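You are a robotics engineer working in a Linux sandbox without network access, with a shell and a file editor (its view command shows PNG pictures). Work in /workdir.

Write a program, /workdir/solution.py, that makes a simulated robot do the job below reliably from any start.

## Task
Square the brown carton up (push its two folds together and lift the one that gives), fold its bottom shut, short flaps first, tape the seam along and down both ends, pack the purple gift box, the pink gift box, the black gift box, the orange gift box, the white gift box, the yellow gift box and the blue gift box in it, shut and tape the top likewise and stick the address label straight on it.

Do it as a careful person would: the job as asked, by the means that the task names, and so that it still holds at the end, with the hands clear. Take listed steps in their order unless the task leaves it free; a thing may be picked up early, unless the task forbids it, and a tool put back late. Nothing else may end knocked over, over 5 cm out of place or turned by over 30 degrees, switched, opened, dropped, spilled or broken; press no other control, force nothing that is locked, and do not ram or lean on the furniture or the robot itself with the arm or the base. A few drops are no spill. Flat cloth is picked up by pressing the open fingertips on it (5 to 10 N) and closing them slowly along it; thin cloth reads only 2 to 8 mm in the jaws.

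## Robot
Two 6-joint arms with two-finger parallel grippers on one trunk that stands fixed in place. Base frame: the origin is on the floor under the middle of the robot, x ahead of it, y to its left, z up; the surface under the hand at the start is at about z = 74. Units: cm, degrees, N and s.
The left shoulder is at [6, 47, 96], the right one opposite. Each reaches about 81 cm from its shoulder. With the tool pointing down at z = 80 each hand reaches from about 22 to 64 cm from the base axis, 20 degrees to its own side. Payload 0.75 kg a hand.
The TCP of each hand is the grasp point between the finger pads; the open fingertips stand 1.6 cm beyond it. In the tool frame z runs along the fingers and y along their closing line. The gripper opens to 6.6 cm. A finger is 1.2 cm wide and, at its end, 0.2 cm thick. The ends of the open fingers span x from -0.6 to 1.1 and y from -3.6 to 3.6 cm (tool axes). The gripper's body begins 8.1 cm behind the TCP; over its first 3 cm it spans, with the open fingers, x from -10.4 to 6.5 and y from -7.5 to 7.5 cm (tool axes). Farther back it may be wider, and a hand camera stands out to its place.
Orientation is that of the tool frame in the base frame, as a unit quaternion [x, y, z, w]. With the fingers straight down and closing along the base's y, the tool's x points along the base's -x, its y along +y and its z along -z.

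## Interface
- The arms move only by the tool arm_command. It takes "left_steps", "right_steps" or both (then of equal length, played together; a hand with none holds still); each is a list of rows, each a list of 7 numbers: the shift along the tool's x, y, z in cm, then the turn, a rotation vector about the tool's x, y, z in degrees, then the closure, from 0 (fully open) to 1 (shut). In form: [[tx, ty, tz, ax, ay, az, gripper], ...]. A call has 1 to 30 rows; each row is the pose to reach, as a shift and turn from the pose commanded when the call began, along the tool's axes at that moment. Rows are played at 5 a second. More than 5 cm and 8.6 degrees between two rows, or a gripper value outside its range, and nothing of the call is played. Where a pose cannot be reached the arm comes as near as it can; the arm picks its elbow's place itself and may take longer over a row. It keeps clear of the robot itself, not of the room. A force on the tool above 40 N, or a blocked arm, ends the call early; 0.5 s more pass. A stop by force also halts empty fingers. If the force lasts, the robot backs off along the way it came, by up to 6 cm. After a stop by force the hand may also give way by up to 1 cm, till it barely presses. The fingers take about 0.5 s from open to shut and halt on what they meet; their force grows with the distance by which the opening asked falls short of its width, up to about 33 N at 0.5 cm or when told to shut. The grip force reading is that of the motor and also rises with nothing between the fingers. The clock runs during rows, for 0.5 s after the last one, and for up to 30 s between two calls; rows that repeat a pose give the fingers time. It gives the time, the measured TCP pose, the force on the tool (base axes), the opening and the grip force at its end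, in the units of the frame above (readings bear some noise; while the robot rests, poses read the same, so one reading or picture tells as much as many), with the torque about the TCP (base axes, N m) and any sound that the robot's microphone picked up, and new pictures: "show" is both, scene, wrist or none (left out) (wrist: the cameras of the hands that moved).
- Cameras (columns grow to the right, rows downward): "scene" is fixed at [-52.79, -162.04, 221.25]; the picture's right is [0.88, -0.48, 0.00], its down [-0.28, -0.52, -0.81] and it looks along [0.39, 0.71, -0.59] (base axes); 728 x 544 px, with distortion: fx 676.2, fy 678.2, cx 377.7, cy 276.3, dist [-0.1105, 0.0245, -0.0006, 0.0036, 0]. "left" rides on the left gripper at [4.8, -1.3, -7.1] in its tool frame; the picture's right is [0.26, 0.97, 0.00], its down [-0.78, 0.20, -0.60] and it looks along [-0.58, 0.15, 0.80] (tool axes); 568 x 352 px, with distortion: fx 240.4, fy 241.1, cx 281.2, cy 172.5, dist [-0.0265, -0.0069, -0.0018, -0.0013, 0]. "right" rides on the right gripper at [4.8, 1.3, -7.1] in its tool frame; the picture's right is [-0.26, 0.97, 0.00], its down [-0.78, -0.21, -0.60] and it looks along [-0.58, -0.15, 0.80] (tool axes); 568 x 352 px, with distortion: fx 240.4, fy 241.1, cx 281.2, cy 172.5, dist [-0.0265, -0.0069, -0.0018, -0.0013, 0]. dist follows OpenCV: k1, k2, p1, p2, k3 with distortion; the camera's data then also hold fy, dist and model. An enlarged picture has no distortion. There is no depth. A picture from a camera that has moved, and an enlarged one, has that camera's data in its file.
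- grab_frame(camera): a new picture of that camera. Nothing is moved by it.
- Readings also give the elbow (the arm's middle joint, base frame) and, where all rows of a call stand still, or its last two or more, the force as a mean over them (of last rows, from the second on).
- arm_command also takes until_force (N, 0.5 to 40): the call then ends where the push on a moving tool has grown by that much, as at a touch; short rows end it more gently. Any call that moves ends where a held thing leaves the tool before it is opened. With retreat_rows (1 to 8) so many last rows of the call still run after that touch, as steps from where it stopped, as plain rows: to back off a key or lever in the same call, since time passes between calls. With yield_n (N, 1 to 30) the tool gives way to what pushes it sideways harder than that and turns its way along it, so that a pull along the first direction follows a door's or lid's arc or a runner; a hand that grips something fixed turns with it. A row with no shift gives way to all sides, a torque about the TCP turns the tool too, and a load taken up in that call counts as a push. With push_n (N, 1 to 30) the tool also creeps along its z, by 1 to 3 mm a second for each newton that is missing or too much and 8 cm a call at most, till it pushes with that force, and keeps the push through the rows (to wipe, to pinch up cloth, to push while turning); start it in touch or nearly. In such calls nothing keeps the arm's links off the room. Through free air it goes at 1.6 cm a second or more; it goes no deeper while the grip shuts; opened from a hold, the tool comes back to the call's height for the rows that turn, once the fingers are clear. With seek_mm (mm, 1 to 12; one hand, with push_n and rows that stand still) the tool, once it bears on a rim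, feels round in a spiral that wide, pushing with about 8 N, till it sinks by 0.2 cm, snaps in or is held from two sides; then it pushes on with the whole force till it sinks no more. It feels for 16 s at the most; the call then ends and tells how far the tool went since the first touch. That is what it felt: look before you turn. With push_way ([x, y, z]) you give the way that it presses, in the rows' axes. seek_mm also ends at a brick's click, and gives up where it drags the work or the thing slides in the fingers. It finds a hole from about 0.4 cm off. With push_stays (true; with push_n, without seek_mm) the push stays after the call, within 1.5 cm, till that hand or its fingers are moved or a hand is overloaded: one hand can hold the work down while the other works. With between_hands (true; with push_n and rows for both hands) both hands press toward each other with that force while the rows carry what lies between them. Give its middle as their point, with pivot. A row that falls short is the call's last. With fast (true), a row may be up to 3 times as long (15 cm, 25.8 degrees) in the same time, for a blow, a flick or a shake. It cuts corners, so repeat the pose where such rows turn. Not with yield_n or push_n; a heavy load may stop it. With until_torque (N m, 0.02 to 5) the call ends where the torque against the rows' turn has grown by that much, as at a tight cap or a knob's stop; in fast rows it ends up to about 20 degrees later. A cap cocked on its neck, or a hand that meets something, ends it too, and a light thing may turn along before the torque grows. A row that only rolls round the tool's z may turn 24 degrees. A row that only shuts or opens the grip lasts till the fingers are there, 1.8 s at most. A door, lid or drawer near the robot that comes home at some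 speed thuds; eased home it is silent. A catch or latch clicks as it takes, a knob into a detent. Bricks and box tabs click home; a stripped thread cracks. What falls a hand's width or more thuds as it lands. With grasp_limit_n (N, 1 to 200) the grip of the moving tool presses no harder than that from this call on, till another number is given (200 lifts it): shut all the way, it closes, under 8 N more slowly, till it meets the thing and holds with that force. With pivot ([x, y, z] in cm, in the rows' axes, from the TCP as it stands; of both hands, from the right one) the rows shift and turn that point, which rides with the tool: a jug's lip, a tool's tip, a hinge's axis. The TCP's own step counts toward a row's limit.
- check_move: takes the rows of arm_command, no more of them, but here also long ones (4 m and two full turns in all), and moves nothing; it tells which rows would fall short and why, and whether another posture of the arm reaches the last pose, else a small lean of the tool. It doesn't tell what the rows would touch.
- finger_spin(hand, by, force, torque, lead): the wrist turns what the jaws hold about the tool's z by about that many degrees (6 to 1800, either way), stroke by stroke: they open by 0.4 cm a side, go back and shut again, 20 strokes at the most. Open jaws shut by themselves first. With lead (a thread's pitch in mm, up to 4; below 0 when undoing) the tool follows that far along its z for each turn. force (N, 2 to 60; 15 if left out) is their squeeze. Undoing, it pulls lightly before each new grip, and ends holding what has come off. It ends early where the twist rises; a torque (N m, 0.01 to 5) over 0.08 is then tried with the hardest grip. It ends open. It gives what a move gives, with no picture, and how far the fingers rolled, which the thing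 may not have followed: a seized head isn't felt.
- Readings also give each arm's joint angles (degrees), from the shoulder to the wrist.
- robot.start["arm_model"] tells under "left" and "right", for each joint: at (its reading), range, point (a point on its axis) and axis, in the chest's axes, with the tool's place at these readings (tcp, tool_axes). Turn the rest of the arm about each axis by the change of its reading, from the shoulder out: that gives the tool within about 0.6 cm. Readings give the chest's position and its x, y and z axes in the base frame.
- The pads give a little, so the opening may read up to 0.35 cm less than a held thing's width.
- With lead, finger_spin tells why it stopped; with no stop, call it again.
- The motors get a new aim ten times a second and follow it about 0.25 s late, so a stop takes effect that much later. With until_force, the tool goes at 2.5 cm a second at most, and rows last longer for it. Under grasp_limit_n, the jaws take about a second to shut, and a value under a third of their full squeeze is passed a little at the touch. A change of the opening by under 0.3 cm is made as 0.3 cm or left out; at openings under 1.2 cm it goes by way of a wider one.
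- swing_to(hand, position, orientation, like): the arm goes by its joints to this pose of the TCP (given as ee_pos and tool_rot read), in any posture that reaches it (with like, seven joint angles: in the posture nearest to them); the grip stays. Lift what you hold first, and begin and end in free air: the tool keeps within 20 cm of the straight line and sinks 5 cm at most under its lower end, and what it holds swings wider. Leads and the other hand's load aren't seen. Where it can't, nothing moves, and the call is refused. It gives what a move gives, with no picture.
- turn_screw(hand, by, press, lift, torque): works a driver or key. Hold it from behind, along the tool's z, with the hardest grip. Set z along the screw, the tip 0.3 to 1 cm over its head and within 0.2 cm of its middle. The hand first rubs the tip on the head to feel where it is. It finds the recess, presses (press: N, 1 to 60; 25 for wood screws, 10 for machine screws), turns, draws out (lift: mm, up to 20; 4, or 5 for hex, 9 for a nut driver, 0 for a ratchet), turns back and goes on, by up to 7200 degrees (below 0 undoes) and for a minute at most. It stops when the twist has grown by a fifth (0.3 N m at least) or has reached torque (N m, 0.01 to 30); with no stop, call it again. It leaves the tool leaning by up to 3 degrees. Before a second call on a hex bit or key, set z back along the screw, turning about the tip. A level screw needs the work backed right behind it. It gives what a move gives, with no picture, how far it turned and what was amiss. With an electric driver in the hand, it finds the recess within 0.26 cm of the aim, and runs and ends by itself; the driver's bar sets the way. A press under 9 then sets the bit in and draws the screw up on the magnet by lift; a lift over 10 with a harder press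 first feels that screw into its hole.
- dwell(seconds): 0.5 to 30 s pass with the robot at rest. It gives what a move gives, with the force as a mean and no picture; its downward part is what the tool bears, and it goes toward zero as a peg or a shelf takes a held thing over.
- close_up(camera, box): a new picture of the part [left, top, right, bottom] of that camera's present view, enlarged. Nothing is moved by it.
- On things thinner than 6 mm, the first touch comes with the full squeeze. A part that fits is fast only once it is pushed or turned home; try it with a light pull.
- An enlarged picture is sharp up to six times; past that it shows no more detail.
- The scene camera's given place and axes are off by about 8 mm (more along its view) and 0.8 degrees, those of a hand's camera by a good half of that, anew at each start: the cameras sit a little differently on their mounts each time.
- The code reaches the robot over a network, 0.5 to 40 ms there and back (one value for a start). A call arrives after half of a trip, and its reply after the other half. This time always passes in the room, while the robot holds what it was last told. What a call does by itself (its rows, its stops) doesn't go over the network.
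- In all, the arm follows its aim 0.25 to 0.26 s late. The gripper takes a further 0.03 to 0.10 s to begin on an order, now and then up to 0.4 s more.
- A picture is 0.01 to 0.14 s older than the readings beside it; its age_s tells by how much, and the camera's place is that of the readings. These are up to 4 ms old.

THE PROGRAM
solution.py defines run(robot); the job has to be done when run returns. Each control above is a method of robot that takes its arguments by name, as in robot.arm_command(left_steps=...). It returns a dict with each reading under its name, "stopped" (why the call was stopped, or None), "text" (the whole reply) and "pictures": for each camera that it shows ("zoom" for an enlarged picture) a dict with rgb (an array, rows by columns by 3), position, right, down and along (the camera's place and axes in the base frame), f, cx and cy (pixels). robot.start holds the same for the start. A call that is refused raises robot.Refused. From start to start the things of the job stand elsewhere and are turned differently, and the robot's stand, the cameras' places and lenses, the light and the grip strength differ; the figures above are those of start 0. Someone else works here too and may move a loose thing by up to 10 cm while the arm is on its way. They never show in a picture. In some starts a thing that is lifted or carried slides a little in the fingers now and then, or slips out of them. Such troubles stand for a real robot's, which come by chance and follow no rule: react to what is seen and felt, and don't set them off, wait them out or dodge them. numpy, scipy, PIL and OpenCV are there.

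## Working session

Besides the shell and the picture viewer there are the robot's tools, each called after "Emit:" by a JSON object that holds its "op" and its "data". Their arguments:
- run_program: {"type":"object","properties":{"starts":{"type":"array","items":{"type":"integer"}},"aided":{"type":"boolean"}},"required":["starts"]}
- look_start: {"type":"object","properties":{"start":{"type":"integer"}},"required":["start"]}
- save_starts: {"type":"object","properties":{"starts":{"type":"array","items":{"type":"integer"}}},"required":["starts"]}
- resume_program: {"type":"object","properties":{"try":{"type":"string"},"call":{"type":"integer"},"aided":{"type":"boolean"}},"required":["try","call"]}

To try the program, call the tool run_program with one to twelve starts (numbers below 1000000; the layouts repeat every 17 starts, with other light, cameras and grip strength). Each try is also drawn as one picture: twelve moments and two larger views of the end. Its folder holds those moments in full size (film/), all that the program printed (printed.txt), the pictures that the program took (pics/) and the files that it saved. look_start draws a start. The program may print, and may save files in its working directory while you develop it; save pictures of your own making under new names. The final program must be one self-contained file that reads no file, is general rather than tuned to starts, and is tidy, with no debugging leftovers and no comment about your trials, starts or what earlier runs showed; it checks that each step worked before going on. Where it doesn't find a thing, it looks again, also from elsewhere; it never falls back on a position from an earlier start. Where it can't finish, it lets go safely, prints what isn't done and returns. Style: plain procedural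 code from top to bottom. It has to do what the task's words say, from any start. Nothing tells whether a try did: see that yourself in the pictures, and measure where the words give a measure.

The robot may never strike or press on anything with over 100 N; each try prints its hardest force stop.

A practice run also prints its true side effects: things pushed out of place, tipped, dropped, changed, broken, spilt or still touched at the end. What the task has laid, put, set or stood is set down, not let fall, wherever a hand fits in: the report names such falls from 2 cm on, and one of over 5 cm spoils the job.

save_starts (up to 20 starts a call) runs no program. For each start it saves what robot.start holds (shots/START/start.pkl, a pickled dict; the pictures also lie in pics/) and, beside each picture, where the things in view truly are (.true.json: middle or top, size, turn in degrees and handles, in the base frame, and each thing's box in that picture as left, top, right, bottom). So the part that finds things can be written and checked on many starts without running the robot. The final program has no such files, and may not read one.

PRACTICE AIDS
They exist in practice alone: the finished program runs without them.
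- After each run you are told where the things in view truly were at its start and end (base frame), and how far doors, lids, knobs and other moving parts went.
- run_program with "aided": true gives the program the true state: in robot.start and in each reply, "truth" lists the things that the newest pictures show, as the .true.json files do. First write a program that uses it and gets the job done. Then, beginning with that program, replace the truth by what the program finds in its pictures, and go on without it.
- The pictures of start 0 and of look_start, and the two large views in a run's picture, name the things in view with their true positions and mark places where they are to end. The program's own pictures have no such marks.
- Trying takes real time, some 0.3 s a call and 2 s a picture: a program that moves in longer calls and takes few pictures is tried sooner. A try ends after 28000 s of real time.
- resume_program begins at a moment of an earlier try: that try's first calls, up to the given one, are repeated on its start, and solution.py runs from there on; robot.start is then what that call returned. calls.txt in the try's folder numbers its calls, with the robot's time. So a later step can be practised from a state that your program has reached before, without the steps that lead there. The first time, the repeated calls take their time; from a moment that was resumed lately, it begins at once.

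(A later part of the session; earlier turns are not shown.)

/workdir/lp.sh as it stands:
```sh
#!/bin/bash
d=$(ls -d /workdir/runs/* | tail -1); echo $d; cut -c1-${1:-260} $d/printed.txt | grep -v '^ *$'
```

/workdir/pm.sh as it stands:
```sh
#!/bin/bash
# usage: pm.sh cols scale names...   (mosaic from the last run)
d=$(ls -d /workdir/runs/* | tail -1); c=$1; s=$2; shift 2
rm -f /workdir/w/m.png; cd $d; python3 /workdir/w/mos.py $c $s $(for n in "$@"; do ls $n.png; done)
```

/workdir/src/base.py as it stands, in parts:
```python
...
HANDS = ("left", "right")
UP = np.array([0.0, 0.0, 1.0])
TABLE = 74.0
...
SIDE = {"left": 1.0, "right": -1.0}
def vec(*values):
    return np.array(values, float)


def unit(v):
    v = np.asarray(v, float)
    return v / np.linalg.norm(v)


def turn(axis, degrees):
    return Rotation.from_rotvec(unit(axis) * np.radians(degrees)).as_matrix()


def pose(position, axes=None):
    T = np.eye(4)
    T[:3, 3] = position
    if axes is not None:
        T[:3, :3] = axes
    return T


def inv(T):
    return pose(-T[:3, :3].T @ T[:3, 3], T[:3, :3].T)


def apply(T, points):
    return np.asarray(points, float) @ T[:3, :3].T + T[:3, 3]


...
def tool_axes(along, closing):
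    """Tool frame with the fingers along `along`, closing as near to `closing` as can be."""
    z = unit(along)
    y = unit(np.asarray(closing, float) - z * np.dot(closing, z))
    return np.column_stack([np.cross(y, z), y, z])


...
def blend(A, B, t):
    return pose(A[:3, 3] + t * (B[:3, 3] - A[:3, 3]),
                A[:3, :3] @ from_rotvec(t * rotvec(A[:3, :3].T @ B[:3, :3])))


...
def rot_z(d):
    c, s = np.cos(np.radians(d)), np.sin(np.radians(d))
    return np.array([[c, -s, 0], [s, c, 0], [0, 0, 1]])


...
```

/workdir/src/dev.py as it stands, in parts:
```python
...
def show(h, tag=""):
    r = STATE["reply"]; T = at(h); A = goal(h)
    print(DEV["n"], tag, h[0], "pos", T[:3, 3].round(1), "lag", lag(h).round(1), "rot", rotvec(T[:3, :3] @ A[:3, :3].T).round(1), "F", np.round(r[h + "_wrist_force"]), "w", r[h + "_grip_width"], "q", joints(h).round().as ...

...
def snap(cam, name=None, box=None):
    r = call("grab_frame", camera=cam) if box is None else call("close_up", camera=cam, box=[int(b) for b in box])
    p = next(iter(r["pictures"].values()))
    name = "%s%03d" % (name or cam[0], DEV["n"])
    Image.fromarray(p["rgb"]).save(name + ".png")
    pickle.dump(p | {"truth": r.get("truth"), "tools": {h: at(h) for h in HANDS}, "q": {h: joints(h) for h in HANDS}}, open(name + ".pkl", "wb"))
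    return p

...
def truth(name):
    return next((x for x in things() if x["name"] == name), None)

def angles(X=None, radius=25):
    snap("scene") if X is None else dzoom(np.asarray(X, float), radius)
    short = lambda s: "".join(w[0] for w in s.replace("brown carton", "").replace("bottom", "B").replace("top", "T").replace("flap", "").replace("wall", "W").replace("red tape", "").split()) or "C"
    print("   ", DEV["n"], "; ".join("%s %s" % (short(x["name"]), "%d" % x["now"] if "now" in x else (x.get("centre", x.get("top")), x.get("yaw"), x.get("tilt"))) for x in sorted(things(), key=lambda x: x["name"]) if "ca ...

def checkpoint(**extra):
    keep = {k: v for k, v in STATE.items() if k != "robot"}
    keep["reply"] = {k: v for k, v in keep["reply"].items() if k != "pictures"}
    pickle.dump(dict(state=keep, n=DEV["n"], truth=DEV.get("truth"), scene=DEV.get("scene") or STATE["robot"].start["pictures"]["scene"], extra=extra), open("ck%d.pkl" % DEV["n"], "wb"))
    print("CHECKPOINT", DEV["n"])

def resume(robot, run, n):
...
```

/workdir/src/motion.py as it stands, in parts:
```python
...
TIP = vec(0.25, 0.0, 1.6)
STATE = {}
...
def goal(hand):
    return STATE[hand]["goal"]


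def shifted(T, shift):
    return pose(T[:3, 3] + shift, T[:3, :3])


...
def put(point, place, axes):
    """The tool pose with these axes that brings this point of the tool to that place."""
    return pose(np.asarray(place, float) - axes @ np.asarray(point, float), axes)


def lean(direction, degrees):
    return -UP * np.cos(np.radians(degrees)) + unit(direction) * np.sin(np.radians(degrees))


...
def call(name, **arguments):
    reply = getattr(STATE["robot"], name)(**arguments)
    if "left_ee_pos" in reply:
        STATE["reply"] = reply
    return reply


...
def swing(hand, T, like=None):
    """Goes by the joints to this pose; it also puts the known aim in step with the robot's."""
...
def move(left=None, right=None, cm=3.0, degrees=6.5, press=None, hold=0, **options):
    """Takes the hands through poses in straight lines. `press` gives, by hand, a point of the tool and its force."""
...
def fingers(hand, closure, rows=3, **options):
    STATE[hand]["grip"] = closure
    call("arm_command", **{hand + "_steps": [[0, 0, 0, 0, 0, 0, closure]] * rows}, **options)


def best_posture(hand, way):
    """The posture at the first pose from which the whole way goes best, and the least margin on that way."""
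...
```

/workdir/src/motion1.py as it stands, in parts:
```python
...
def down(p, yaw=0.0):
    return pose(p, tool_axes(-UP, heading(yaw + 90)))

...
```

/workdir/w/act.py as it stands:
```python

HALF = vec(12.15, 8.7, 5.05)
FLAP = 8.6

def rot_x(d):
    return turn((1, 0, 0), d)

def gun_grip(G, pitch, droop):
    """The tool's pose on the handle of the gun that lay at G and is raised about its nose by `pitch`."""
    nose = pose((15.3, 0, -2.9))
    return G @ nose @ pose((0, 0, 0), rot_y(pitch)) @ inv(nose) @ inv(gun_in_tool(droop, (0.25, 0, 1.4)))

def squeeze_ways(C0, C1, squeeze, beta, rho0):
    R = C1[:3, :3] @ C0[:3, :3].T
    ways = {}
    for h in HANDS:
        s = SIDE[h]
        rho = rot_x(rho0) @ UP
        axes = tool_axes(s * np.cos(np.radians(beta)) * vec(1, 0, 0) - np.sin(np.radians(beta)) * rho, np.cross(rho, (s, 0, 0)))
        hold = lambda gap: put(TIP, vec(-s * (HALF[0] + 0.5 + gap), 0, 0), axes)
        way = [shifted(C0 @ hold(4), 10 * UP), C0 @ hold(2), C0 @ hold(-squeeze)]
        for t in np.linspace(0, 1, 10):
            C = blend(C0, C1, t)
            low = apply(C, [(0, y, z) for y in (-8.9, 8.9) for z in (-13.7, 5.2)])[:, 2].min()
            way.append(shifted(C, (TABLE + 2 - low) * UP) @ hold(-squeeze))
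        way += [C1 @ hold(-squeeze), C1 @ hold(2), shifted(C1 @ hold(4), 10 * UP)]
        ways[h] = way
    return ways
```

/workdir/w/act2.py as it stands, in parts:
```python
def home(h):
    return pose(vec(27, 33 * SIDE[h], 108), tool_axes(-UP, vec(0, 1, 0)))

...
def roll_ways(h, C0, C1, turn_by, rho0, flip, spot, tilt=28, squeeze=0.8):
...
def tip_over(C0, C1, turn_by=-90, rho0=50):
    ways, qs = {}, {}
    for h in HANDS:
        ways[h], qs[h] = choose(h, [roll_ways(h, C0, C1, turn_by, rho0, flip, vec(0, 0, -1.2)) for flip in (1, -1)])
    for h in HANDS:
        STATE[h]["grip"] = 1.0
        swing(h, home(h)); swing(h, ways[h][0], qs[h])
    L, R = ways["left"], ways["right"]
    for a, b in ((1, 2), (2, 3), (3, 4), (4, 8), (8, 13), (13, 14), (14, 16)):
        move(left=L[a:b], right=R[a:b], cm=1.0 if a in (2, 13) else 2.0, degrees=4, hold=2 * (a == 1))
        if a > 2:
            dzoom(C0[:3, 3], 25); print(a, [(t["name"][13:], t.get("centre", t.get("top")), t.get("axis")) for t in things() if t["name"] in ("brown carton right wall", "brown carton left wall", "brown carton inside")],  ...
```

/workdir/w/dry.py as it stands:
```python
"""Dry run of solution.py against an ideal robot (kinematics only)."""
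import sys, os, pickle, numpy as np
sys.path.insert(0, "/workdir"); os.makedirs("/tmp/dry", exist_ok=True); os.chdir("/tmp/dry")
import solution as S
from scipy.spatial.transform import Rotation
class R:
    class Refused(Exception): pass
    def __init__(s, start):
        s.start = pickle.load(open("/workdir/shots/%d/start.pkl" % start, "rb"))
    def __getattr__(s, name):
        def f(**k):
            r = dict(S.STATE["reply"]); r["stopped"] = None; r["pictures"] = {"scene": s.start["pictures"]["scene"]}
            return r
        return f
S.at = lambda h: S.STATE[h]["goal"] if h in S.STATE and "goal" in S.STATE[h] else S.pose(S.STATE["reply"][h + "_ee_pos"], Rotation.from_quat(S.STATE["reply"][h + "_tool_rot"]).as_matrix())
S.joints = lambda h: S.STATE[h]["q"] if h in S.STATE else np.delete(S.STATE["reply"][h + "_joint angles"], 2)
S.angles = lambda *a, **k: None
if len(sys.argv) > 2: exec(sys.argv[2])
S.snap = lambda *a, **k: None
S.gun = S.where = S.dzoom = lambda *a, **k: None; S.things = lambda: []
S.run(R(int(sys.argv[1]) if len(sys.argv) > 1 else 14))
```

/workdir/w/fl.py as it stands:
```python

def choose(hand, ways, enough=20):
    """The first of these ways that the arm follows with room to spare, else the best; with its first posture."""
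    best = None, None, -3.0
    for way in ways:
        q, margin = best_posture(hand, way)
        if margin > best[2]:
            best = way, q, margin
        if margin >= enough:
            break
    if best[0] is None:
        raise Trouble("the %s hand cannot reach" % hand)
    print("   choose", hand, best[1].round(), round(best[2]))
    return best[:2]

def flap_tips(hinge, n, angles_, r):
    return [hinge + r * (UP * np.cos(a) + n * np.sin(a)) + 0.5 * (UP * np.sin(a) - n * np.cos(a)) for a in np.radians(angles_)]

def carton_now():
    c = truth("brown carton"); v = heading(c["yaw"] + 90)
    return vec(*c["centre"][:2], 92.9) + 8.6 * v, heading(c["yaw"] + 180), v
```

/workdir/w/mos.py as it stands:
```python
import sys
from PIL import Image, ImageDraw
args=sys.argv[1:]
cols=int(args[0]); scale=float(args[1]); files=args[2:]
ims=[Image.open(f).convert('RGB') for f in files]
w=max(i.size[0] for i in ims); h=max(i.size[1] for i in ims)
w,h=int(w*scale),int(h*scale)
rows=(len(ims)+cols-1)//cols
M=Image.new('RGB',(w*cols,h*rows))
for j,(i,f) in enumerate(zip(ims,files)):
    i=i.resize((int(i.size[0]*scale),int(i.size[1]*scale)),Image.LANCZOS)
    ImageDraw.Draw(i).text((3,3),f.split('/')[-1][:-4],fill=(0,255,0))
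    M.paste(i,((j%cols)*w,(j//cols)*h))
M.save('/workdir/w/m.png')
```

Emit:
{"op": "resume_program", "data": {"try": "059_start14", "call": 193, "aided": true}}

```text
start 14: the program ran to its end; ended at 283 s after 17 calls; force stops 0; side effects: none; picture: runs/065_start14/film.png
truly, at the start (base frame, cm): brown carton middle [45.9, 2.7, 74.2], turned -89.0 degrees; purple gift box middle [57.8, 40.5, 75.9], turned -136.0 degrees; brown carton inside top [41.4, 2.6, 82.8], turned -89.0 degrees; pink gift box middle [43.4, 30.6, 75.9], turned -79.0 degrees; black gift box middle [35.3, 38.9, 75.9], turned 1.0 degrees; orange gift box middle [43.5, 44.0, 75.9], turned 94.0 degrees; white gift box middle [33.1, -46.1, 75.9], turned 173.0 degrees; yellow gift box middle [46.2, -47.7, 75.9], turned 86.0 degrees; blue gift box middle [57.9, -45.5, 75.9], turned 121.0 degrees; address label middle [62.5, 25.3, 81.5], turned -79.0 degrees; brown carton left bottom flap middle [36.9, 6.1, 74.9], turned to 0.0 degrees (shut 90.0, open 0.0); brown carton back bottom flap middle [36.8, -14.4, 75.2], turned to 0.0 degrees (shut 90.0, open 0.0); brown carton left wall middle [45.9, 6.2, 74.9], turned to 2.0 degrees (shut 90.0, open 0.0); brown carton right bottom flap middle [37.2, -17.9, 74.5], turned to -0.0 degrees (shut 90.0, open 0.0); brown carton front bottom flap middle [36.5, 2.5, 74.2], turned to 0.0 degrees (shut 90.0, open 0.0); brown carton back wall middle [46.2, -14.3, 75.2], turned to 178.0 degrees (shut 90.0, open 0.0)
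truly, at the end (base frame, cm): brown carton middle [33.8, -4.0, 91.5], turned -87.0 degrees; purple gift box middle [57.8, 40.5, 75.9], turned -136.0 degrees; pink gift box middle [43.4, 30.6, 75.9], turned -79.0 degrees; black gift box middle [35.3, 38.9, 75.9], turned 1.0 degrees; orange gift box middle [43.5, 44.0, 75.9], turned 94.0 degrees; white gift box middle [33.1, -46.1, 75.9], turned 173.0 degrees; yellow gift box middle [46.2, -47.7, 75.9], turned 86.0 degrees; blue gift box middle [57.6, -46.4, 75.9], turned 121.0 degrees; address label middle [62.5, 25.3, 81.5], turned -79.0 degrees; brown carton left wall middle [33.1, 7.9, 82.8], turned to 87.7 degrees (shut 90.0, open 0.0); brown carton right wall middle [34.6, -16.5, 82.8], turned to 87.7 degrees (shut 90.0, open 0.0); brown carton left bottom flap middle [38.1, 3.8, 83.0], turned to 90.0 degrees (shut 90.0, open 0.0); brown carton front bottom flap middle [38.9, -3.7, 87.2], turned to 90.1 degrees (shut 90.0, open 0.0); brown carton right top flap middle [25.6, -17.1, 82.9], turned to -1.1 degrees (shut 90.0, open 0.0); brown carton left top flap middle [24.2, 7.4, 82.8], turned to -0.0 degrees (shut 90.0, open 0.0); brown carton front top flap middle [24.5, -4.5, 91.5], turned to 0.7 degrees (shut 90.0, open 0.0)
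truly, parts that move: brown carton left bottom flap turns from 90 (shut) to 0 (open) degrees: 0 at the start, 0 to 90 on the way, 90 at the end; brown carton back bottom flap turns from 90 (shut) to 0 (open) degrees: 0 at the start, 0 to 90.3 on the way, 90.3 at the end; brown carton left wall turns from 90 (shut) to 0 (open) degrees: 2 at the start, 2 to 87.8 on the way, 87.7 at the end; brown carton right bottom flap turns from 90 (shut) to 0 (open) degrees: -0 at the start, -0 to 90 on the way, 90 at the end; brown carton front bottom flap turns from 90 (shut) to 0 (open) degrees: 0 at the start, 0 to 90.2 on the way, 90.1 at the end; brown carton back wall turns from 90 (shut) to 0 (open) degrees: 178 at the start, 92.3 to 178 on the way, 92.3 at the end; brown carton right wall turns from 90 (shut) to 0 (open) degrees: 87.7 at the start, 87.7 to 87.7 on the way, 87.7 at the end; brown carton right top flap turns from 90 (shut) to 0 (open) degrees: -1.1 at the start, -1.1 to -1.1 on the way, -1.1 at the end
   choose left [ 86.  15. 105. -59.  73. -43.] 20
   choose right [ 22.  11. 110.  71.  42. -79.] 24
3 [('inside', [37.6, -3.3, 93.5], None), ('right wall', [45.0, -13.4, 89.0], [0.15, 0.11, 0.98]), ('left wall', [29.4, 5.3, 89.2], [0.15, 0.11, 0.98])] [[-6.0, 8.0, -4.0], [6.0, -8.0, -5.0]]
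4 [('inside', [41.9, -2.3, 91.7], None), ('right wall', [42.8, -15.5, 90.3], [0.86, 0.36, 0.36]), ('left wall', [33.6, 7.0, 89.8], [0.86, 0.36, 0.36])] [[-3.0, 9.0, -2.0], [-3.0, -11.0, -2.0]]
8 [('left wall', [38.7, 8.3, 84.0], [0.94, -0.02, -0.34]), ('right wall', [38.3, -16.1, 84.0], [0.94, -0.02, -0.34])] [[-7.0, 13.0, 5.0], [-6.0, -9.0, 3.0]]
13 [('left wall', [38.9, 8.2, 84.1], [0.93, -0.01, -0.37]), ('right wall', [38.6, -16.2, 84.1], [0.93, -0.01, -0.37])] [[4.0, 10.0, 20.0], [4.0, -8.0, 13.0]]
14 [('left wall', [33.1, 7.9, 82.8], [1.0, 0.06, 0.0]), ('right wall', [34.6, -16.5, 82.8], [1.0, 0.06, 0.0])] [[-0.0, 0.0, -3.0], [-0.0, 1.0, -4.0]]
CHECKPOINT 210
```

```bash
cd /workdir && ./pm.sh 3 0.5 'z*'
```

```text
(no output)
```

View /workdir/w/m.png

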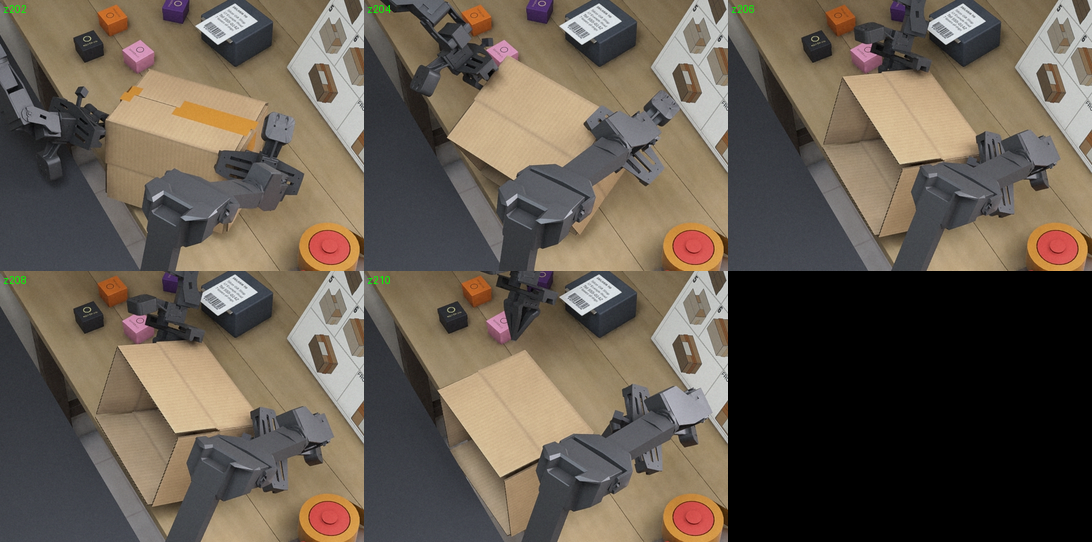

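```bash
cd /workdir && sed -i 's/vec(0, 0, -1.2))/vec(0, -5.3, 0.3))/' w/act2.py && cat >> w/act2.py <<'EOF'

def stand_way(h, L, C1, foot, roll, slant=25, dip=12, along=4.5):
    """L: the lying carton, z away from the flaps that are to go up, y down. C1: where it is to stand, z up."""
    s = SIDE[h]
    x, away = L[:3, 0], L[:3, 2]
    spot = apply(L, (-s * along, -8.6, -11.2))
    R = tool_axes(away * np.cos(np.radians(slant)) + s * x * np.sin(np.radians(slant)), roll * UP)
    G = inv(L) @ pose(spot, R)
    L1 = C1 @ pose((0, 0, 0), rot_x(180))
    first = pose(spot, turn(x, -dip) @ R)
    over = pose(L1[:3, 3], turn(L1[:3, 0], -11) @ L1[:3, :3])
    end = pose((L1 @ G)[:3, 3], (over @ G)[:3, :3])
    way = [shifted(first, -R[:, 2] * 7 + UP * 12), shifted(first, -R[:, 2] * 7), first]
    for t in np.linspace(0, 1, 7):
        B = blend(first, end, t)
        tilt = np.radians(dip + t * (101 - dip) - 8 + np.array([-4, 0, 4]))
        way.append(pose((*B[:2, 3], TABLE + 2 + (17.2 * np.cos(tilt) + (11.5 + foot) * np.sin(tilt)).max()), B[:3, :3]))
    return way + [shifted(L1 @ G, -0.3 * UP)]

def stand_up(L, C1, foot, h):
    way, q = choose(h, [stand_way(h, L, C1, foot, roll, slant) for slant in (25, 40, 10) for roll in (1, -1)])
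    STATE[h]["grip"] = 0.0
    swing(h, home(h)); swing(h, way[0], q); move(**{h: way[1]}); move(**{h: way[2]}, cm=1.5)
    fingers(h, 1, 6, grasp_limit_n=20); show(h)
    for part in (way[3:7], way[7:10], way[10:]):
        move(**{h: part}, cm=1.5, degrees=4); show(h); angles(C1[:3, 3], 30)
    fingers(h, 0.5, 4)
    move(**{h: shifted(goal(h), -goal(h)[:3, 2] * 4 + 7 * UP)})
EOF
cat > w/t16.py <<'EOF'
for f in ("off", "fl", "gun", "act", "act2"): exec(open("/workdir/w/%s.py" % f).read())
C0 = pose((36, -3.7, 87.6), rot_z(-52))
for x in (37, 40, 43):
    C1 = pose((x, -4, 82.9), rot_z(-90) @ rot_x(-90))
    print("tip", x, [(rho0, [round(max(best_posture(h, roll_ways(h, C0, C1, -90, rho0, f, vec(0, -5.3, 0.3)))[1] for f in (1, -1))) for h in HANDS]) for rho0 in (45, 60, 75)])
for x in (32, 36, 40, 44, 50):
  for foot in (13.7, 5.2):
    L = pose((x, -4, 82.9), rot_z(-90) @ rot_x(-90)); C1 = pose((37, -4, 74 + foot), rot_z(-50))
    print("stand", x, foot, [(h[0], slant, [round(best_posture(h, stand_way(h, L, C1, foot, r, slant))[1]) for r in (1, -1)]) for h in HANDS for slant in (10, 25, 40)])
EOF
python3 w/t16.py
```

```text
tip 37 [(45, [25, 23]), (60, [27, 21]), (75, [25, 16])]
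tip 40 [(45, [19, 19]), (60, [27, 21]), (75, [25, 17])]
tip 43 [(45, [12, 15]), (60, [24, 21]), (75, [25, 17])]
stand 32 13.7 [('l', 10, [31, -99]), ('l', 25, [33, -99]), ('l', 40, [30, -99]), ('r', 10, [-99, -99]), ('r', 25, [-99, -99]), ('r', 40, [-99, -99])]
stand 32 5.2 [('l', 10, [34, -99]), ('l', 25, [31, -99]), ('l', 40, [23, -99]), ('r', 10, [-99, -99]), ('r', 25, [-99, -99]), ('r', 40, [-99, -99])]
stand 36 13.7 [('l', 10, [31, -99]), ('l', 25, [32, -99]), ('l', 40, [30, -99]), ('r', 10, [-99, -99]), ('r', 25, [-99, -99]), ('r', 40, [-99, -99])]
stand 36 5.2 [('l', 10, [34, -99]), ('l', 25, [31, -99]), ('l', 40, [23, -99]), ('r', 10, [-99, -99]), ('r', 25, [-99, -99]), ('r', 40, [-99, -99])]
stand 40 13.7 [('l', 10, [31, -99]), ('l', 25, [32, -99]), ('l', 40, [29, -99]), ('r', 10, [-99, -99]), ('r', 25, [-99, -99]), ('r', 40, [-99, -99])]
stand 40 5.2 [('l', 10, [34, -99]), ('l', 25, [31, -99]), ('l', 40, [23, -99]), ('r', 10, [-99, -99]), ('r', 25, [-99, -99]), ('r', 40, [-99, -99])]
stand 44 13.7 [('l', 10, [31, -99]), ('l', 25, [31, -99]), ('l', 40, [27, -99]), ('r', 10, [-99, -99]), ('r', 25, [-99, -99]), ('r', 40, [-99, -99])]
stand 44 5.2 [('l', 10, [33, -99]), ('l', 25, [31, -99]), ('l', 40, [23, -99]), ('r', 10, [-99, -99]), ('r', 25, [-99, -99]), ('r', 40, [-99, -99])]
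stand 50 13.7 [('l', 10, [28, -99]), ('l', 25, [29, -99]), ('l', 40, [23, -99]), ('r', 10, [-99, -99]), ('r', 25, [-99, -99]), ('r', 40, [-99, -99])]
stand 50 5.2 [('l', 10, [32, -99]), ('l', 25, [30, -99]), ('l', 40, [23, -99]), ('r', 10, [-99, -99]), ('r', 25, [-99, -99]), ('r', 40, [-99, -99])]
```

```bash
cd /workdir && cat > w/e36.py <<'EOF'

def trial(robot):
    resume(robot, 59, 193)
    move(left=shifted(goal("left"), 10 * UP))
    C0 = pose((36, -3.7, 87.6), rot_z(-52)); C1 = pose((41, -4, 82.9), rot_z(-90) @ rot_x(-90))
    tip_over(C0, C1, rho0=60)
    swing("right", home("right")); snap("scene")
    checkpoint()
    c = truth("brown carton")
    if c: C1 = pose((*c["centre"][:2], 82.9), rot_z(c["yaw"]) @ rot_x(-90))
    stand_up(C1, pose((37, -4, 79.23), rot_z(-50)), 5.2, "left"); angles(C1[:3, 3])
    checkpoint()
EOF
./mk.sh src/base.py src/motion.py src/dev.py w/fl.py w/gun.py w/act.py w/act2.py w/e36.py; python3 w/dry.py | grep -v '^[0-9]' | cut -c1-100
```

```text
525 /workdir/solution.py
   choose left [ 94.  23.  94. -62.  86. -45.] 23
   choose right [  19.    1.  126.   89.   44. -103.] 21
CHECKPOINT 206
   choose left [ 90.   9. 116. -96.  63.  40.] 31
CHECKPOINT 216
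                                                                                                    
```

Emit:
{"op": "resume_program", "data": {"try": "059_start14", "call": 193, "aided": true}}

```text
start 14: the program ran to its end; ended at 309 s after 33 calls; force stops 0; side effects: none; picture: runs/066_start14/film.png
truly, at the start (base frame, cm): brown carton middle [45.9, 2.7, 74.2], turned -89.0 degrees; purple gift box middle [57.8, 40.5, 75.9], turned -136.0 degrees; brown carton inside top [41.4, 2.6, 82.8], turned -89.0 degrees; pink gift box middle [43.4, 30.6, 75.9], turned -79.0 degrees; black gift box middle [35.3, 38.9, 75.9], turned 1.0 degrees; orange gift box middle [43.5, 44.0, 75.9], turned 94.0 degrees; white gift box middle [33.1, -46.1, 75.9], turned 173.0 degrees; yellow gift box middle [46.2, -47.7, 75.9], turned 86.0 degrees; blue gift box middle [57.9, -45.5, 75.9], turned 121.0 degrees; address label middle [62.5, 25.3, 81.5], turned -79.0 degrees; brown carton left bottom flap middle [36.9, 6.1, 74.9], turned to 0.0 degrees (shut 90.0, open 0.0); brown carton back bottom flap middle [36.8, -14.4, 75.2], turned to 0.0 degrees (shut 90.0, open 0.0); brown carton left wall middle [45.9, 6.2, 74.9], turned to 2.0 degrees (shut 90.0, open 0.0); brown carton right bottom flap middle [37.2, -17.9, 74.5], turned to -0.0 degrees (shut 90.0, open 0.0); brown carton front bottom flap middle [36.5, 2.5, 74.2], turned to 0.0 degrees (shut 90.0, open 0.0); brown carton back wall middle [46.2, -14.3, 75.2], turned to 178.0 degrees (shut 90.0, open 0.0)
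truly, at the end (base frame, cm): brown carton middle [42.2, 1.9, 79.2], turned -56.0 degrees; purple gift box middle [57.8, 40.5, 75.9], turned -136.0 degrees; pink gift box middle [43.4, 30.6, 75.9], turned -79.0 degrees; black gift box middle [35.3, 38.9, 75.9], turned 1.0 degrees; orange gift box middle [43.5, 44.0, 75.9], turned 94.0 degrees; white gift box middle [33.1, -46.1, 75.9], turned 173.0 degrees; yellow gift box middle [46.2, -47.7, 75.9], turned 86.0 degrees; blue gift box middle [57.6, -46.4, 75.9], turned 121.0 degrees; address label middle [62.5, 25.3, 81.5], turned -79.0 degrees; brown carton front top flap middle [42.1, 1.8, 88.6], turned to 1.2 degrees (shut 90.0, open 0.0); brown carton left top flap middle [28.4, 6.8, 88.2], turned to 0.4 degrees (shut 90.0, open 0.0); brown carton back top flap middle [28.2, -8.4, 88.6], turned to 0.9 degrees (shut 90.0, open 0.0); brown carton right top flap middle [42.1, -13.4, 88.2], turned to -1.1 degrees (shut 90.0, open 0.0); brown carton left wall middle [28.4, 6.8, 79.2], turned to 87.7 degrees (shut 90.0, open 0.0); brown carton front bottom flap middle [38.6, -0.6, 74.2], turned to 90.1 degrees (shut 90.0, open 0.0); brown carton left bottom flap middle [30.9, 3.3, 74.6], turned to 90.0 degrees (shut 90.0, open 0.0)
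truly, parts that move: brown carton left bottom flap turns from 90 (shut) to 0 (open) degrees: 0 at the start, 0 to 90 on the way, 90 at the end; brown carton back bottom flap turns from 90 (shut) to 0 (open) degrees: 0 at the start, 0 to 90.3 on the way, 90.2 at the end; brown carton left wall turns from 90 (shut) to 0 (open) degrees: 2 at the start, 2 to 87.8 on the way, 87.7 at the end; brown carton right bottom flap turns from 90 (shut) to 0 (open) degrees: -0 at the start, -0 to 90 on the way, 90 at the end; brown carton front bottom flap turns from 90 (shut) to 0 (open) degrees: 0 at the start, 0 to 90.2 on the way, 90.1 at the end; brown carton back wall turns from 90 (shut) to 0 (open) degrees: 178 at the start, 92.3 to 178 on the way, 92.3 at the end; brown carton right wall turns from 90 (shut) to 0 (open) degrees: 87.7 at the start, 87.7 to 87.7 on the way, 87.7 at the end; brown carton right top flap turns from 90 (shut) to 0 (open) degrees: -1.1 at the start, -1.1 to -1.1 on the way, -1.1 at the end
wall', [41.2, -16.4, 82.8], [1.0, 0.0, 0.0])] [[-2.0, 0.0, -4.0], [-0.0, 1.0, -3.0]]
CHECKPOINT 212
   choose left [ 90.   9. 117. -96.  63.  40.] 31
217  l pos [30.1  0.4 91.6] lag [ 0.  -0.2  0.1] rot [-0.2 -0.4 -0.1] F [-2.  4.  3.] w 0.43 q [  80   30  112 -112   61   60]
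218  l pos [35.4  2.9 99.5] lag [-0.   0.1 -0.5] rot [ 0.9  0.1 -0.2] F [ 1. -1. -6.] w 0.27 q [ 66  14  96 -45  41  18]
    219 C ([43.3, 1.0, 90.0], -74.0, 129); bT 0; fB 90; fT 0; lB 90; lT 0; lW 87; rT -1
220  l pos [40.6  5.  93. ] lag [-0.   0.1 -0. ] rot [ 0.4 -0.3 -0.5] F [-6.  6. -0.] w 0.27 q [ 46  24  85  15  47 -10]
    221 C ([40.9, 2.6, 79.8], -56.0, 88); bT 0; fB 90; fT -2; lB 90; lT 0; lW 87; rT -1
222  l pos [40.8  4.5 92.1] lag [ 0.1 -0.6  2. ] rot [-2.  -0.8  0.4] F [-2.  2. 18.] w 0.27 q [51 25 87  0 42  1]
    223 C ([42.2, 1.9, 79.2], -56.0, 90); bT 0; fB 90; fT 2; lB 90; lT 0; lW 87; rT -1
    226 C ([42.2, 1.9, 79.2], -56.0, 90); bT 0; fB 90; fT 1; lB 90; lT 0; lW 87; rT -1
CHECKPOINT 226
```

```bash
cd /workdir && ./lp.sh 190 | head -7; ./pm.sh 5 0.36 'z*'
```

```text
/workdir/runs/066_start14
   choose left [ 94.  23.  94. -62.  86. -45.] 23
   choose right [  19.    1.  126.   89.   44. -103.] 21
3 [('inside', [36.7, -3.8, 93.1], None), ('right wall', [44.3, -13.8, 88.8], [0.09, 0.09, 0.99]), ('left wall', [28.7, 5.0, 88.6], [0.09, 0.09, 0.99])] [[-7.0, 9.0, -2.0], [6.0, -8.0, -6.0]]
4 [('inside', [39.5, -3.9, 90.1], None), ('right wall', [40.7, -17.1, 89.5], [0.9, 0.41, 0.16]), ('left wall', [30.5, 5.0, 89.4], [0.9, 0.41, 0.16])] [[-2.0, 6.0, 0.0], [0.0, -15.0, -2.0]]
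8 [('right wall', [40.5, -16.8, 84.1], [0.99, 0.02, -0.16]), ('left wall', [40.0, 7.6, 83.5], [0.99, 0.02, -0.16])] [[-8.0, 10.0, 5.0], [-9.0, -10.0, -0.0]]
13 [('left wall', [41.3, 8.0, 82.8], [1.0, 0.0, 0.0]), ('right wall', [41.3, -16.4, 82.8], [1.0, 0.0, 0.0])] [[2.0, 5.0, 6.0], [1.0, -4.0, 5.0]]
```

View /workdir/w/m.png

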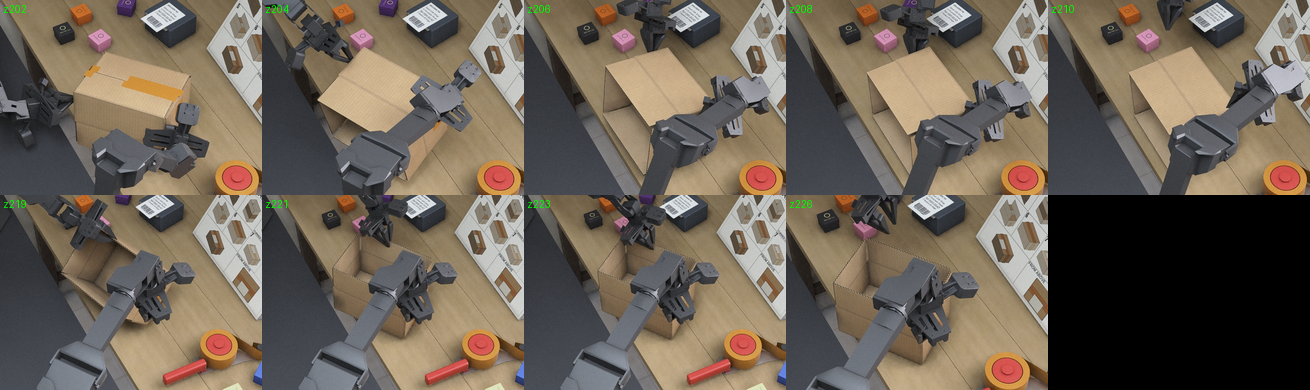

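```bash
cd /workdir
cat > w/e38.py <<'EOF'

def tips_on(C, n, half, z, angles_, r, side):
    """Tip places on a flap; n inward; side=+1 pushes from outside, -1 from inside."""
    n = C[:3, :3] @ n; hinge = apply(C, (0, 0, z)) - half * n
    return [hinge + r * (UP * np.cos(a) + n * np.sin(a)) + 0.5 * side * (UP * np.sin(a) - n * np.cos(a)) for a in np.radians(angles_)], n

def trial(robot):
    resume(robot, 66, 226)
    C = pose((35.1, -2.9, 79.23), rot_z(-56))
    def both(axis, half, z, A, tilt, side, roll):
        W = {}
        for h in HANDS:
            s = SIDE[h]
            P, n = tips_on(C, s * axis, half, z, A, 6.0, side)
            def way(flip):
                R0 = tool_axes(-UP, flip * turn(UP, roll * s) @ n)
                w = [put(TIP, p, turn(np.cross(n, UP), t) @ R0) for t, p in zip(tilt, P)]
                return [shifted(w[0], 7 * UP)] + w
            W[h], q = choose(h, [way(1), way(-1)])
            STATE[h]["grip"] = 1.0
            swing(h, W[h][0], q)
        return W["left"], W["right"]
    X, Y = vec(1, 0, 0), vec(0, -1, 0)
    A = np.arange(20, -111, -10)
    L, R = both(X, 12.15, 4.7, A, np.interp(A, [-110, -60, 0], [10, 5, 0]), -1, 90)
    for a, b in ((1, 10), (10, 15)):
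        move(left=L[a:b], right=R[a:b], cm=1.0); show("left"); show("right"); angles(C[:3, 3], 28)
    move(left=shifted(L[-1], 16 * UP), right=shifted(R[-1], 16 * UP)); angles(C[:3, 3], 28); call("dwell", seconds=15); angles(C[:3, 3], 28)
    checkpoint()
EOF
./mk.sh src/base.py src/motion.py src/dev.py w/fl.py w/gun.py w/act.py w/act2.py w/e38.py; python3 w/dry.py | grep -v '^[0-9]' | cut -c1-100
```

```text
542 /workdir/solution.py
   choose left [60. 26. 69. -0. 85.  4.] 36
   choose right [ 46.  29.  63.   0.  88. 102.] 35
CHECKPOINT 232
                                                                                                    
```

Emit:
{"op": "resume_program", "data": {"try": "066_start14", "call": 226, "aided": true}}

```text
start 14: the program ran to its end; ended at 339 s after 12 calls; force stops 1, the hardest at 46 N; side effects: none; picture: runs/067_start14/film.png
truly, at the start (base frame, cm): brown carton middle [45.9, 2.7, 74.2], turned -89.0 degrees; purple gift box middle [57.8, 40.5, 75.9], turned -136.0 degrees; brown carton inside top [41.4, 2.6, 82.8], turned -89.0 degrees; pink gift box middle [43.4, 30.6, 75.9], turned -79.0 degrees; black gift box middle [35.3, 38.9, 75.9], turned 1.0 degrees; orange gift box middle [43.5, 44.0, 75.9], turned 94.0 degrees; white gift box middle [33.1, -46.1, 75.9], turned 173.0 degrees; yellow gift box middle [46.2, -47.7, 75.9], turned 86.0 degrees; blue gift box middle [57.9, -45.5, 75.9], turned 121.0 degrees; address label middle [62.5, 25.3, 81.5], turned -79.0 degrees; brown carton left bottom flap middle [36.9, 6.1, 74.9], turned to 0.0 degrees (shut 90.0, open 0.0); brown carton back bottom flap middle [36.8, -14.4, 75.2], turned to 0.0 degrees (shut 90.0, open 0.0); brown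 carton left wall middle [45.9, 6.2, 74.9], turned to 2.0 degrees (shut 90.0, open 0.0); brown carton right bottom flap middle [37.2, -17.9, 74.5], turned to -0.0 degrees (shut 90.0, open 0.0); brown carton front bottom flap middle [36.5, 2.5, 74.2], turned to 0.0 degrees (shut 90.0, open 0.0); brown carton back wall middle [46.2, -14.3, 75.2], turned to 178.0 degrees (shut 90.0, open 0.0)
truly, at the end (base frame, cm): brown carton middle [41.9, 2.3, 79.2], turned -57.0 degrees; purple gift box middle [57.8, 40.5, 75.9], turned -136.0 degrees; pink gift box middle [43.4, 30.6, 75.9], turned -79.0 degrees; black gift box middle [35.3, 38.9, 75.9], turned 1.0 degrees; orange gift box middle [43.5, 44.0, 75.9], turned 94.0 degrees; white gift box middle [33.1, -46.1, 75.9], turned 173.0 degrees; yellow gift box middle [46.2, -47.7, 75.9], turned 86.0 degrees; blue gift box middle [57.6, -46.4, 75.9], turned 121.0 degrees; address label middle [62.5, 25.3, 81.5], turned -79.0 degrees; brown carton left top flap middle [26.2, 10.2, 86.6], turned to -50.9 degrees (shut 90.0, open 0.0); brown carton right top flap middle [43.5, -15.8, 86.4], turned to -55.5 degrees (shut 90.0, open 0.0); brown carton left wall middle [28.1, 7.5, 79.2], turned to 87.8 degrees (shut 90.0, open 0.0); brown carton front top flap middle [41.8, 2.2, 88.6], turned to 1.2 degrees (shut 90.0, open 0.0); brown carton right wall middle [41.4, -12.9, 79.2], turned to 87.8 degrees (shut 90.0, open 0.0); brown carton back top flap middle [27.7, -7.7, 88.6], turned to 0.9 degrees (shut 90.0, open 0.0); brown carton left bottom flap middle [30.6, 4.0, 74.6], turned to 89.9 degrees (shut 90.0, open 0.0)
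truly, parts that move: brown carton left bottom flap turns from 90 (shut) to 0 (open) degrees: 0 at the start, 0 to 90 on the way, 89.9 at the end; brown carton back bottom flap turns from 90 (shut) to 0 (open) degrees: 0 at the start, 0 to 90.3 on the way, 90.2 at the end; brown carton left wall turns from 90 (shut) to 0 (open) degrees: 2 at the start, 2 to 87.8 on the way, 87.8 at the end; brown carton right bottom flap turns from 90 (shut) to 0 (open) degrees: -0 at the start, -0 to 90 on the way, 89.9 at the end; brown carton front bottom flap turns from 90 (shut) to 0 (open) degrees: 0 at the start, 0 to 90.2 on the way, 90.1 at the end; brown carton back wall turns from 90 (shut) to 0 (open) degrees: 178 at the start, 92.2 to 178 on the way, 92.3 at the end; brown carton right wall turns from 90 (shut) to 0 (open) degrees: 87.7 at the start, 87.7 to 87.8 on the way, 87.8 at the end; brown carton right top flap turns from 90 (shut) to 0 (open) degrees: -1.1 at the start, -102.3 to -1.1 on the way, -55.5 at the end
 0.2 -0.3  0.7] rot [-0.9 -0.4  0.2] F [ 6. -7.  3.] w 0.0 q [ 61  13 105   0  56   6]
229  r pos [ 44.6 -16.8  89.2] lag [-0.3  0.6  0.3] rot [ 0.4 -0.1  0.5] F [-1.  4.  5.] w 0.0 q [36 31 78  6 71 90]
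    230 C ([41.9, 2.4, 79.2], -57.0, 90); fT 1; lB 89; lT -49; lW 87; rB 89; rT -55; rW 87
stopped: stopped in row 10 (left hand): the force on the tool passed its limit at 46 N (the readings are from after the stop); the commanded pose is now the measured one
233  l pos [25.2 12.1 85.6] lag [ 0. -0.  0.] rot [-0.2 -0.   0.1] F [ 2. -4.  3.] w 0.0 q [ 62  13 115  -2  41   7]
233  r pos [ 45.3 -18.   84.4] lag [0. 0. 0.] rot [0. 0. 0.] F [3. 2. 1.] w 0.0 q [32 34 82 11 64 83]
    234 C ([41.9, 2.3, 79.2], -57.0, 90); lB 89; lT -93; lW 87; rB 89; rT -102; rW 87; g ([46.8, -33.7, 76.9], -4.0, 0)
    236 C ([41.9, 2.3, 79.2], -57.0, 90); bT 0; fT 1; lB 89; lT -50; lW 87; rT -55; rW 87
    238 C ([41.9, 2.3, 79.2], -57.0, 90); bT 0; fT 1; lB 89; lT -50; lW 87; rT -55; rW 87
CHECKPOINT 238
```

```bash
cd /workdir && ./pm.sh 4 0.42 'z*'
```

```text
(no output)
```

View /workdir/w/m.png

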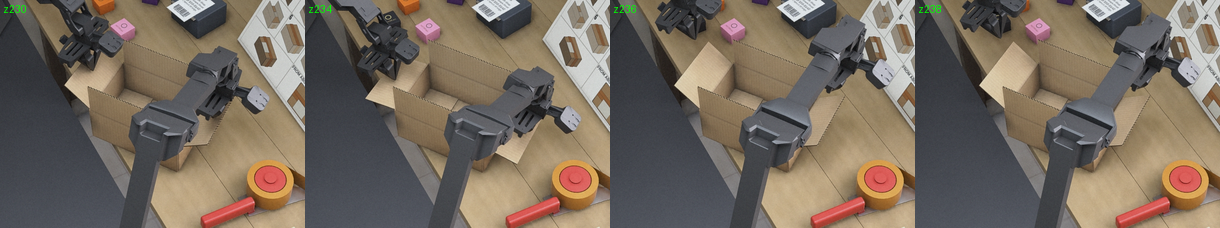

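```bash
cd /workdir
cat > w/e39.py <<'EOF'

def arc(C, n, angles_, r, along=0.0, side=1):
    """Tip places on a flap; n inward (carton axes); side=+1 pushes from outside, -1 from inside."""
    half, z = (12.15, 4.7) if n[0] else (8.7, 5.05)
    hinge = apply(C, vec(0, 0, z) - half * n + along * np.abs(n[[1, 0, 2]])); n = C[:3, :3] @ n
    return [hinge + r * (UP * np.cos(a) + n * np.sin(a)) + 0.5 * side * (UP * np.sin(a) - n * np.cos(a)) for a in np.radians(angles_)]

def trial(robot):
    resume(robot, 66, 226)
    C = pose((35.1, -2.9, 79.23), rot_z(-56)); X, Y = vec(1, 0, 0), vec(0, 1, 0); x, y = C[:3, 0], C[:3, 1]
    W = {}
    A = np.arange(25, -86, -10)
    for h in HANDS:
        s = SIDE[h]
        def way(flip):
            w = [put(TIP, p, tool_axes(unit(lean(-s * y, 8) + 0.2 * x * (h == "left")), flip * x)) for p in arc(C, -s * Y, A, 6.5, -3.0, -1)]
            return [shifted(w[0], 7 * UP)] + w
        W[h], q = choose(h, [way(1), way(-1)]); STATE[h]["grip"] = 1.0
    for h in HANDS:
        W[h] = [shifted(T, 0) for T in W[h]]
    move(left=shifted(goal("left"), 8 * UP + 12 * y))
    # one after the other into the opening
    for h in HANDS:
        q = best_posture(h, W[h])[0]; swing(h, shifted(W[h][3], 7 * UP), q)
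    L, R = W["left"], W["right"]
    move(left=L[2:], right=R[2:], cm=1.0); show("left"); show("right"); angles(C[:3, 3], 28)
    move(left=shifted(L[-1], 16 * UP), right=shifted(R[-1], 16 * UP)); angles(C[:3, 3], 28)
    checkpoint()
    A = np.arange(-20, 171, 10)
    for h in HANDS:
        s = SIDE[h]; n = s * x
        R0 = tool_axes(-UP, turn(UP, 45 * s) @ -x)
        w = [put(TIP, p, turn(np.cross(n, UP), np.interp(a, [0, 90, 165], [30, 20, -12 if h == "right" else 20])) @ R0) for a, p in zip(A, arc(C, s * X, np.minimum(A, 170 if h == "right" else 100), 6.0 if h == "right" else 5.0, 4.0))]
        W[h], q = choose(h, [[shifted(w[0], 8 * UP)] + w]); swing(h, W[h][0], q)
    L, R = W["left"], W["right"]
    move(left=L[1:], right=R[1:], cm=1.0); show("left"); show("right"); angles(C[:3, 3], 28); call("dwell", seconds=10)
    move(right=R[11:][::-1] + [shifted(R[11], UP * 12 + x * 5)]); angles(C[:3, 3], 28)
    checkpoint()
    A = np.arange(-70, 101, 10)
    def way(flip):
        w = [put(TIP, p, tool_axes(lean(y, 46), flip * x)) for p in arc(C, Y, A, 6.5, -1.0)]
        return [shifted(w[0], -5 * y + 10 * UP), shifted(w[0], -5 * y)] + w
    R, q = choose("right", [way(-1), way(1)]); swing("right", shifted(R[0], 6 * UP), q)
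    for a, b in ((0, 8), (8, 13), (13, 20)):
        move(right=R[a:b], cm=1.2); show("right"); angles(C[:3, 3], 28)
    checkpoint()
EOF
./mk.sh src/base.py src/motion.py src/dev.py w/fl.py w/gun.py w/act.py w/act2.py w/e39.py; python3 w/dry.py | grep -v '^[0-9]' | cut -c1-100
```

```text
559 /workdir/solution.py
   choose left [ 51.  31.  60.   9.  78. -95.] 30
   choose right [  64.   21.   75.   -4.   77. -149.] 26
CHECKPOINT 231
   choose left [ 55.  -3. 115.   1.  38. 134.] 35
   choose right [28. 38. 52. 30. 93. 40.] 20
CHECKPOINT 237
   choose right [ 92. -12. 133. -57.  47.  94.] 31
CHECKPOINT 241
                                                                                                    
```

Emit:
{"op": "resume_program", "data": {"try": "066_start14", "call": 226, "aided": true}}

```text
start 14: the program ran to its end; ended at 366 s after 22 calls; force stops 0; side effects: order carton left top is still touched; order carton back top is still touched; picture: runs/068_start14/film.png
truly, at the start (base frame, cm): brown carton middle [45.9, 2.7, 74.2], turned -89.0 degrees; purple gift box middle [57.8, 40.5, 75.9], turned -136.0 degrees; brown carton inside top [41.4, 2.6, 82.8], turned -89.0 degrees; pink gift box middle [43.4, 30.6, 75.9], turned -79.0 degrees; black gift box middle [35.3, 38.9, 75.9], turned 1.0 degrees; orange gift box middle [43.5, 44.0, 75.9], turned 94.0 degrees; white gift box middle [33.1, -46.1, 75.9], turned 173.0 degrees; yellow gift box middle [46.2, -47.7, 75.9], turned 86.0 degrees; blue gift box middle [57.9, -45.5, 75.9], turned 121.0 degrees; address label middle [62.5, 25.3, 81.5], turned -79.0 degrees; brown carton left bottom flap middle [36.9, 6.1, 74.9], turned to 0.0 degrees (shut 90.0, open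 0.0); brown carton back bottom flap middle [36.8, -14.4, 75.2], turned to 0.0 degrees (shut 90.0, open 0.0); brown carton left wall middle [45.9, 6.2, 74.9], turned to 2.0 degrees (shut 90.0, open 0.0); brown carton right bottom flap middle [37.2, -17.9, 74.5], turned to -0.0 degrees (shut 90.0, open 0.0); brown carton front bottom flap middle [36.5, 2.5, 74.2], turned to 0.0 degrees (shut 90.0, open 0.0); brown carton back wall middle [46.2, -14.3, 75.2], turned to 178.0 degrees (shut 90.0, open 0.0)
truly, at the end (base frame, cm): brown carton middle [44.9, 10.9, 79.2], turned -30.0 degrees; purple gift box middle [57.8, 40.5, 75.9], turned -136.0 degrees; black gift box middle [35.3, 38.9, 75.9], turned 1.0 degrees; orange gift box middle [43.5, 44.0, 75.9], turned 94.0 degrees; white gift box middle [33.1, -46.1, 75.9], turned 173.0 degrees; yellow gift box middle [46.2, -47.7, 75.9], turned 86.0 degrees; blue gift box middle [57.6, -46.4, 75.9], turned 121.0 degrees; address label middle [62.5, 25.3, 81.5], turned -79.0 degrees; brown carton left top flap middle [34.0, 7.3, 83.4], turned to 97.3 degrees (shut 90.0, open 0.0); brown carton back top flap middle [36.0, -5.8, 88.4], turned to -19.9 degrees (shut 90.0, open 0.0); brown carton left wall middle [30.2, 9.3, 79.2], turned to 87.7 degrees (shut 90.0, open 0.0); brown carton back wall middle [36.7, -4.5, 79.2], turned to 92.3 degrees (shut 90.0, open 0.0); brown carton left bottom flap middle [34.1, 7.3, 74.6], turned to 89.9 degrees (shut 90.0, open 0.0); brown carton back bottom flap middle [38.9, -0.7, 74.2], turned to 90.1 degrees (shut 90.0, open 0.0); brown carton front bottom flap middle [42.7, 7.1, 74.2], turned to 90.0 degrees (shut 90.0, open 0.0); brown carton front top flap middle [46.2, 13.2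, 87.6], turned to -39.4 degrees (shut 90.0, open 0.0)
truly, parts that move: brown carton left bottom flap turns from 90 (shut) to 0 (open) degrees: 0 at the start, 0 to 90 on the way, 89.9 at the end; brown carton back bottom flap turns from 90 (shut) to 0 (open) degrees: 0 at the start, 0 to 90.2 on the way, 90.1 at the end; brown carton left wall turns from 90 (shut) to 0 (open) degrees: 2 at the start, 2 to 87.8 on the way, 87.7 at the end; brown carton right bottom flap turns from 90 (shut) to 0 (open) degrees: -0 at the start, -0 to 89.9 on the way, 89.9 at the end; brown carton front bottom flap turns from 90 (shut) to 0 (open) degrees: 0 at the start, 0 to 90.1 on the way, 90 at the end; brown carton back wall turns from 90 (shut) to 0 (open) degrees: 178 at the start, 92.3 to 178 on the way, 92.3 at the end; brown carton front top flap turns from 90 (shut) to 0 (open) degrees: 1.2 at the start, -79.7 to 1.2 on the way, -39.4 at the end; brown carton left top flap turns from 90 (shut) to 0 (open) degrees: 0.4 at the start, 0.4 to 110.3 on the way, 97.3 at the end
  6.] w 0.0 q [ 49  50  62 -12  72  64]
    238 C ([42.3, 1.7, 79.2], -55.0, 90); fB 90; fT -43; lT 94; lW 87; rB 89; rT 155; rW 87
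    241 C ([42.3, 1.7, 79.2], -55.0, 90); bB 90; bW 92; fB 90; fT -39; lB 89; lT 96; lW 87
CHECKPOINT 241
   choose right [ 92. -12. 133. -57.  47.  94.] 31
243  r pos [24.1 -9.  91.4] lag [-0.2 -0.1 -0.2] rot [-0.   0.2  0.1] F [-2. -6.  0.] w 0.0 q [ 78   5 128 -71  32 102]
    244 C ([42.3, 1.7, 79.2], -55.0, 90); bT -21; bW 92; fB 90; fT -39; lB 89; lT 97; lW 87
245  r pos [28.6 -6.  91.3] lag [-0.2 -0.2 -0.1] rot [-0.5  0.3  0.2] F [-5. -6.  0.] w 0.0 q [ 72  11 118 -67  28  92]
    246 C ([43.8, 3.9, 79.1], -46.0, 79); bT -14; bW 92; fB 90; i ([37.0, -2.6, 76.3], -46.0, None); lB 89; lT 110; lW 87
247  r pos [31.8 -3.9 84.9] lag [-0.1 -0.   0. ] rot [ 0.1 -0.   0. ] F [-1. -0.  2.] w 0.0 q [ 68  24 114 -86  24 112]
    248 C ([44.9, 10.9, 79.2], -30.0, 90); bB 90; bT -19; bW 92; i ([40.5, 3.4, 74.8], -30.0, None); lB 89; lT 97; lW 87
CHECKPOINT 248
```

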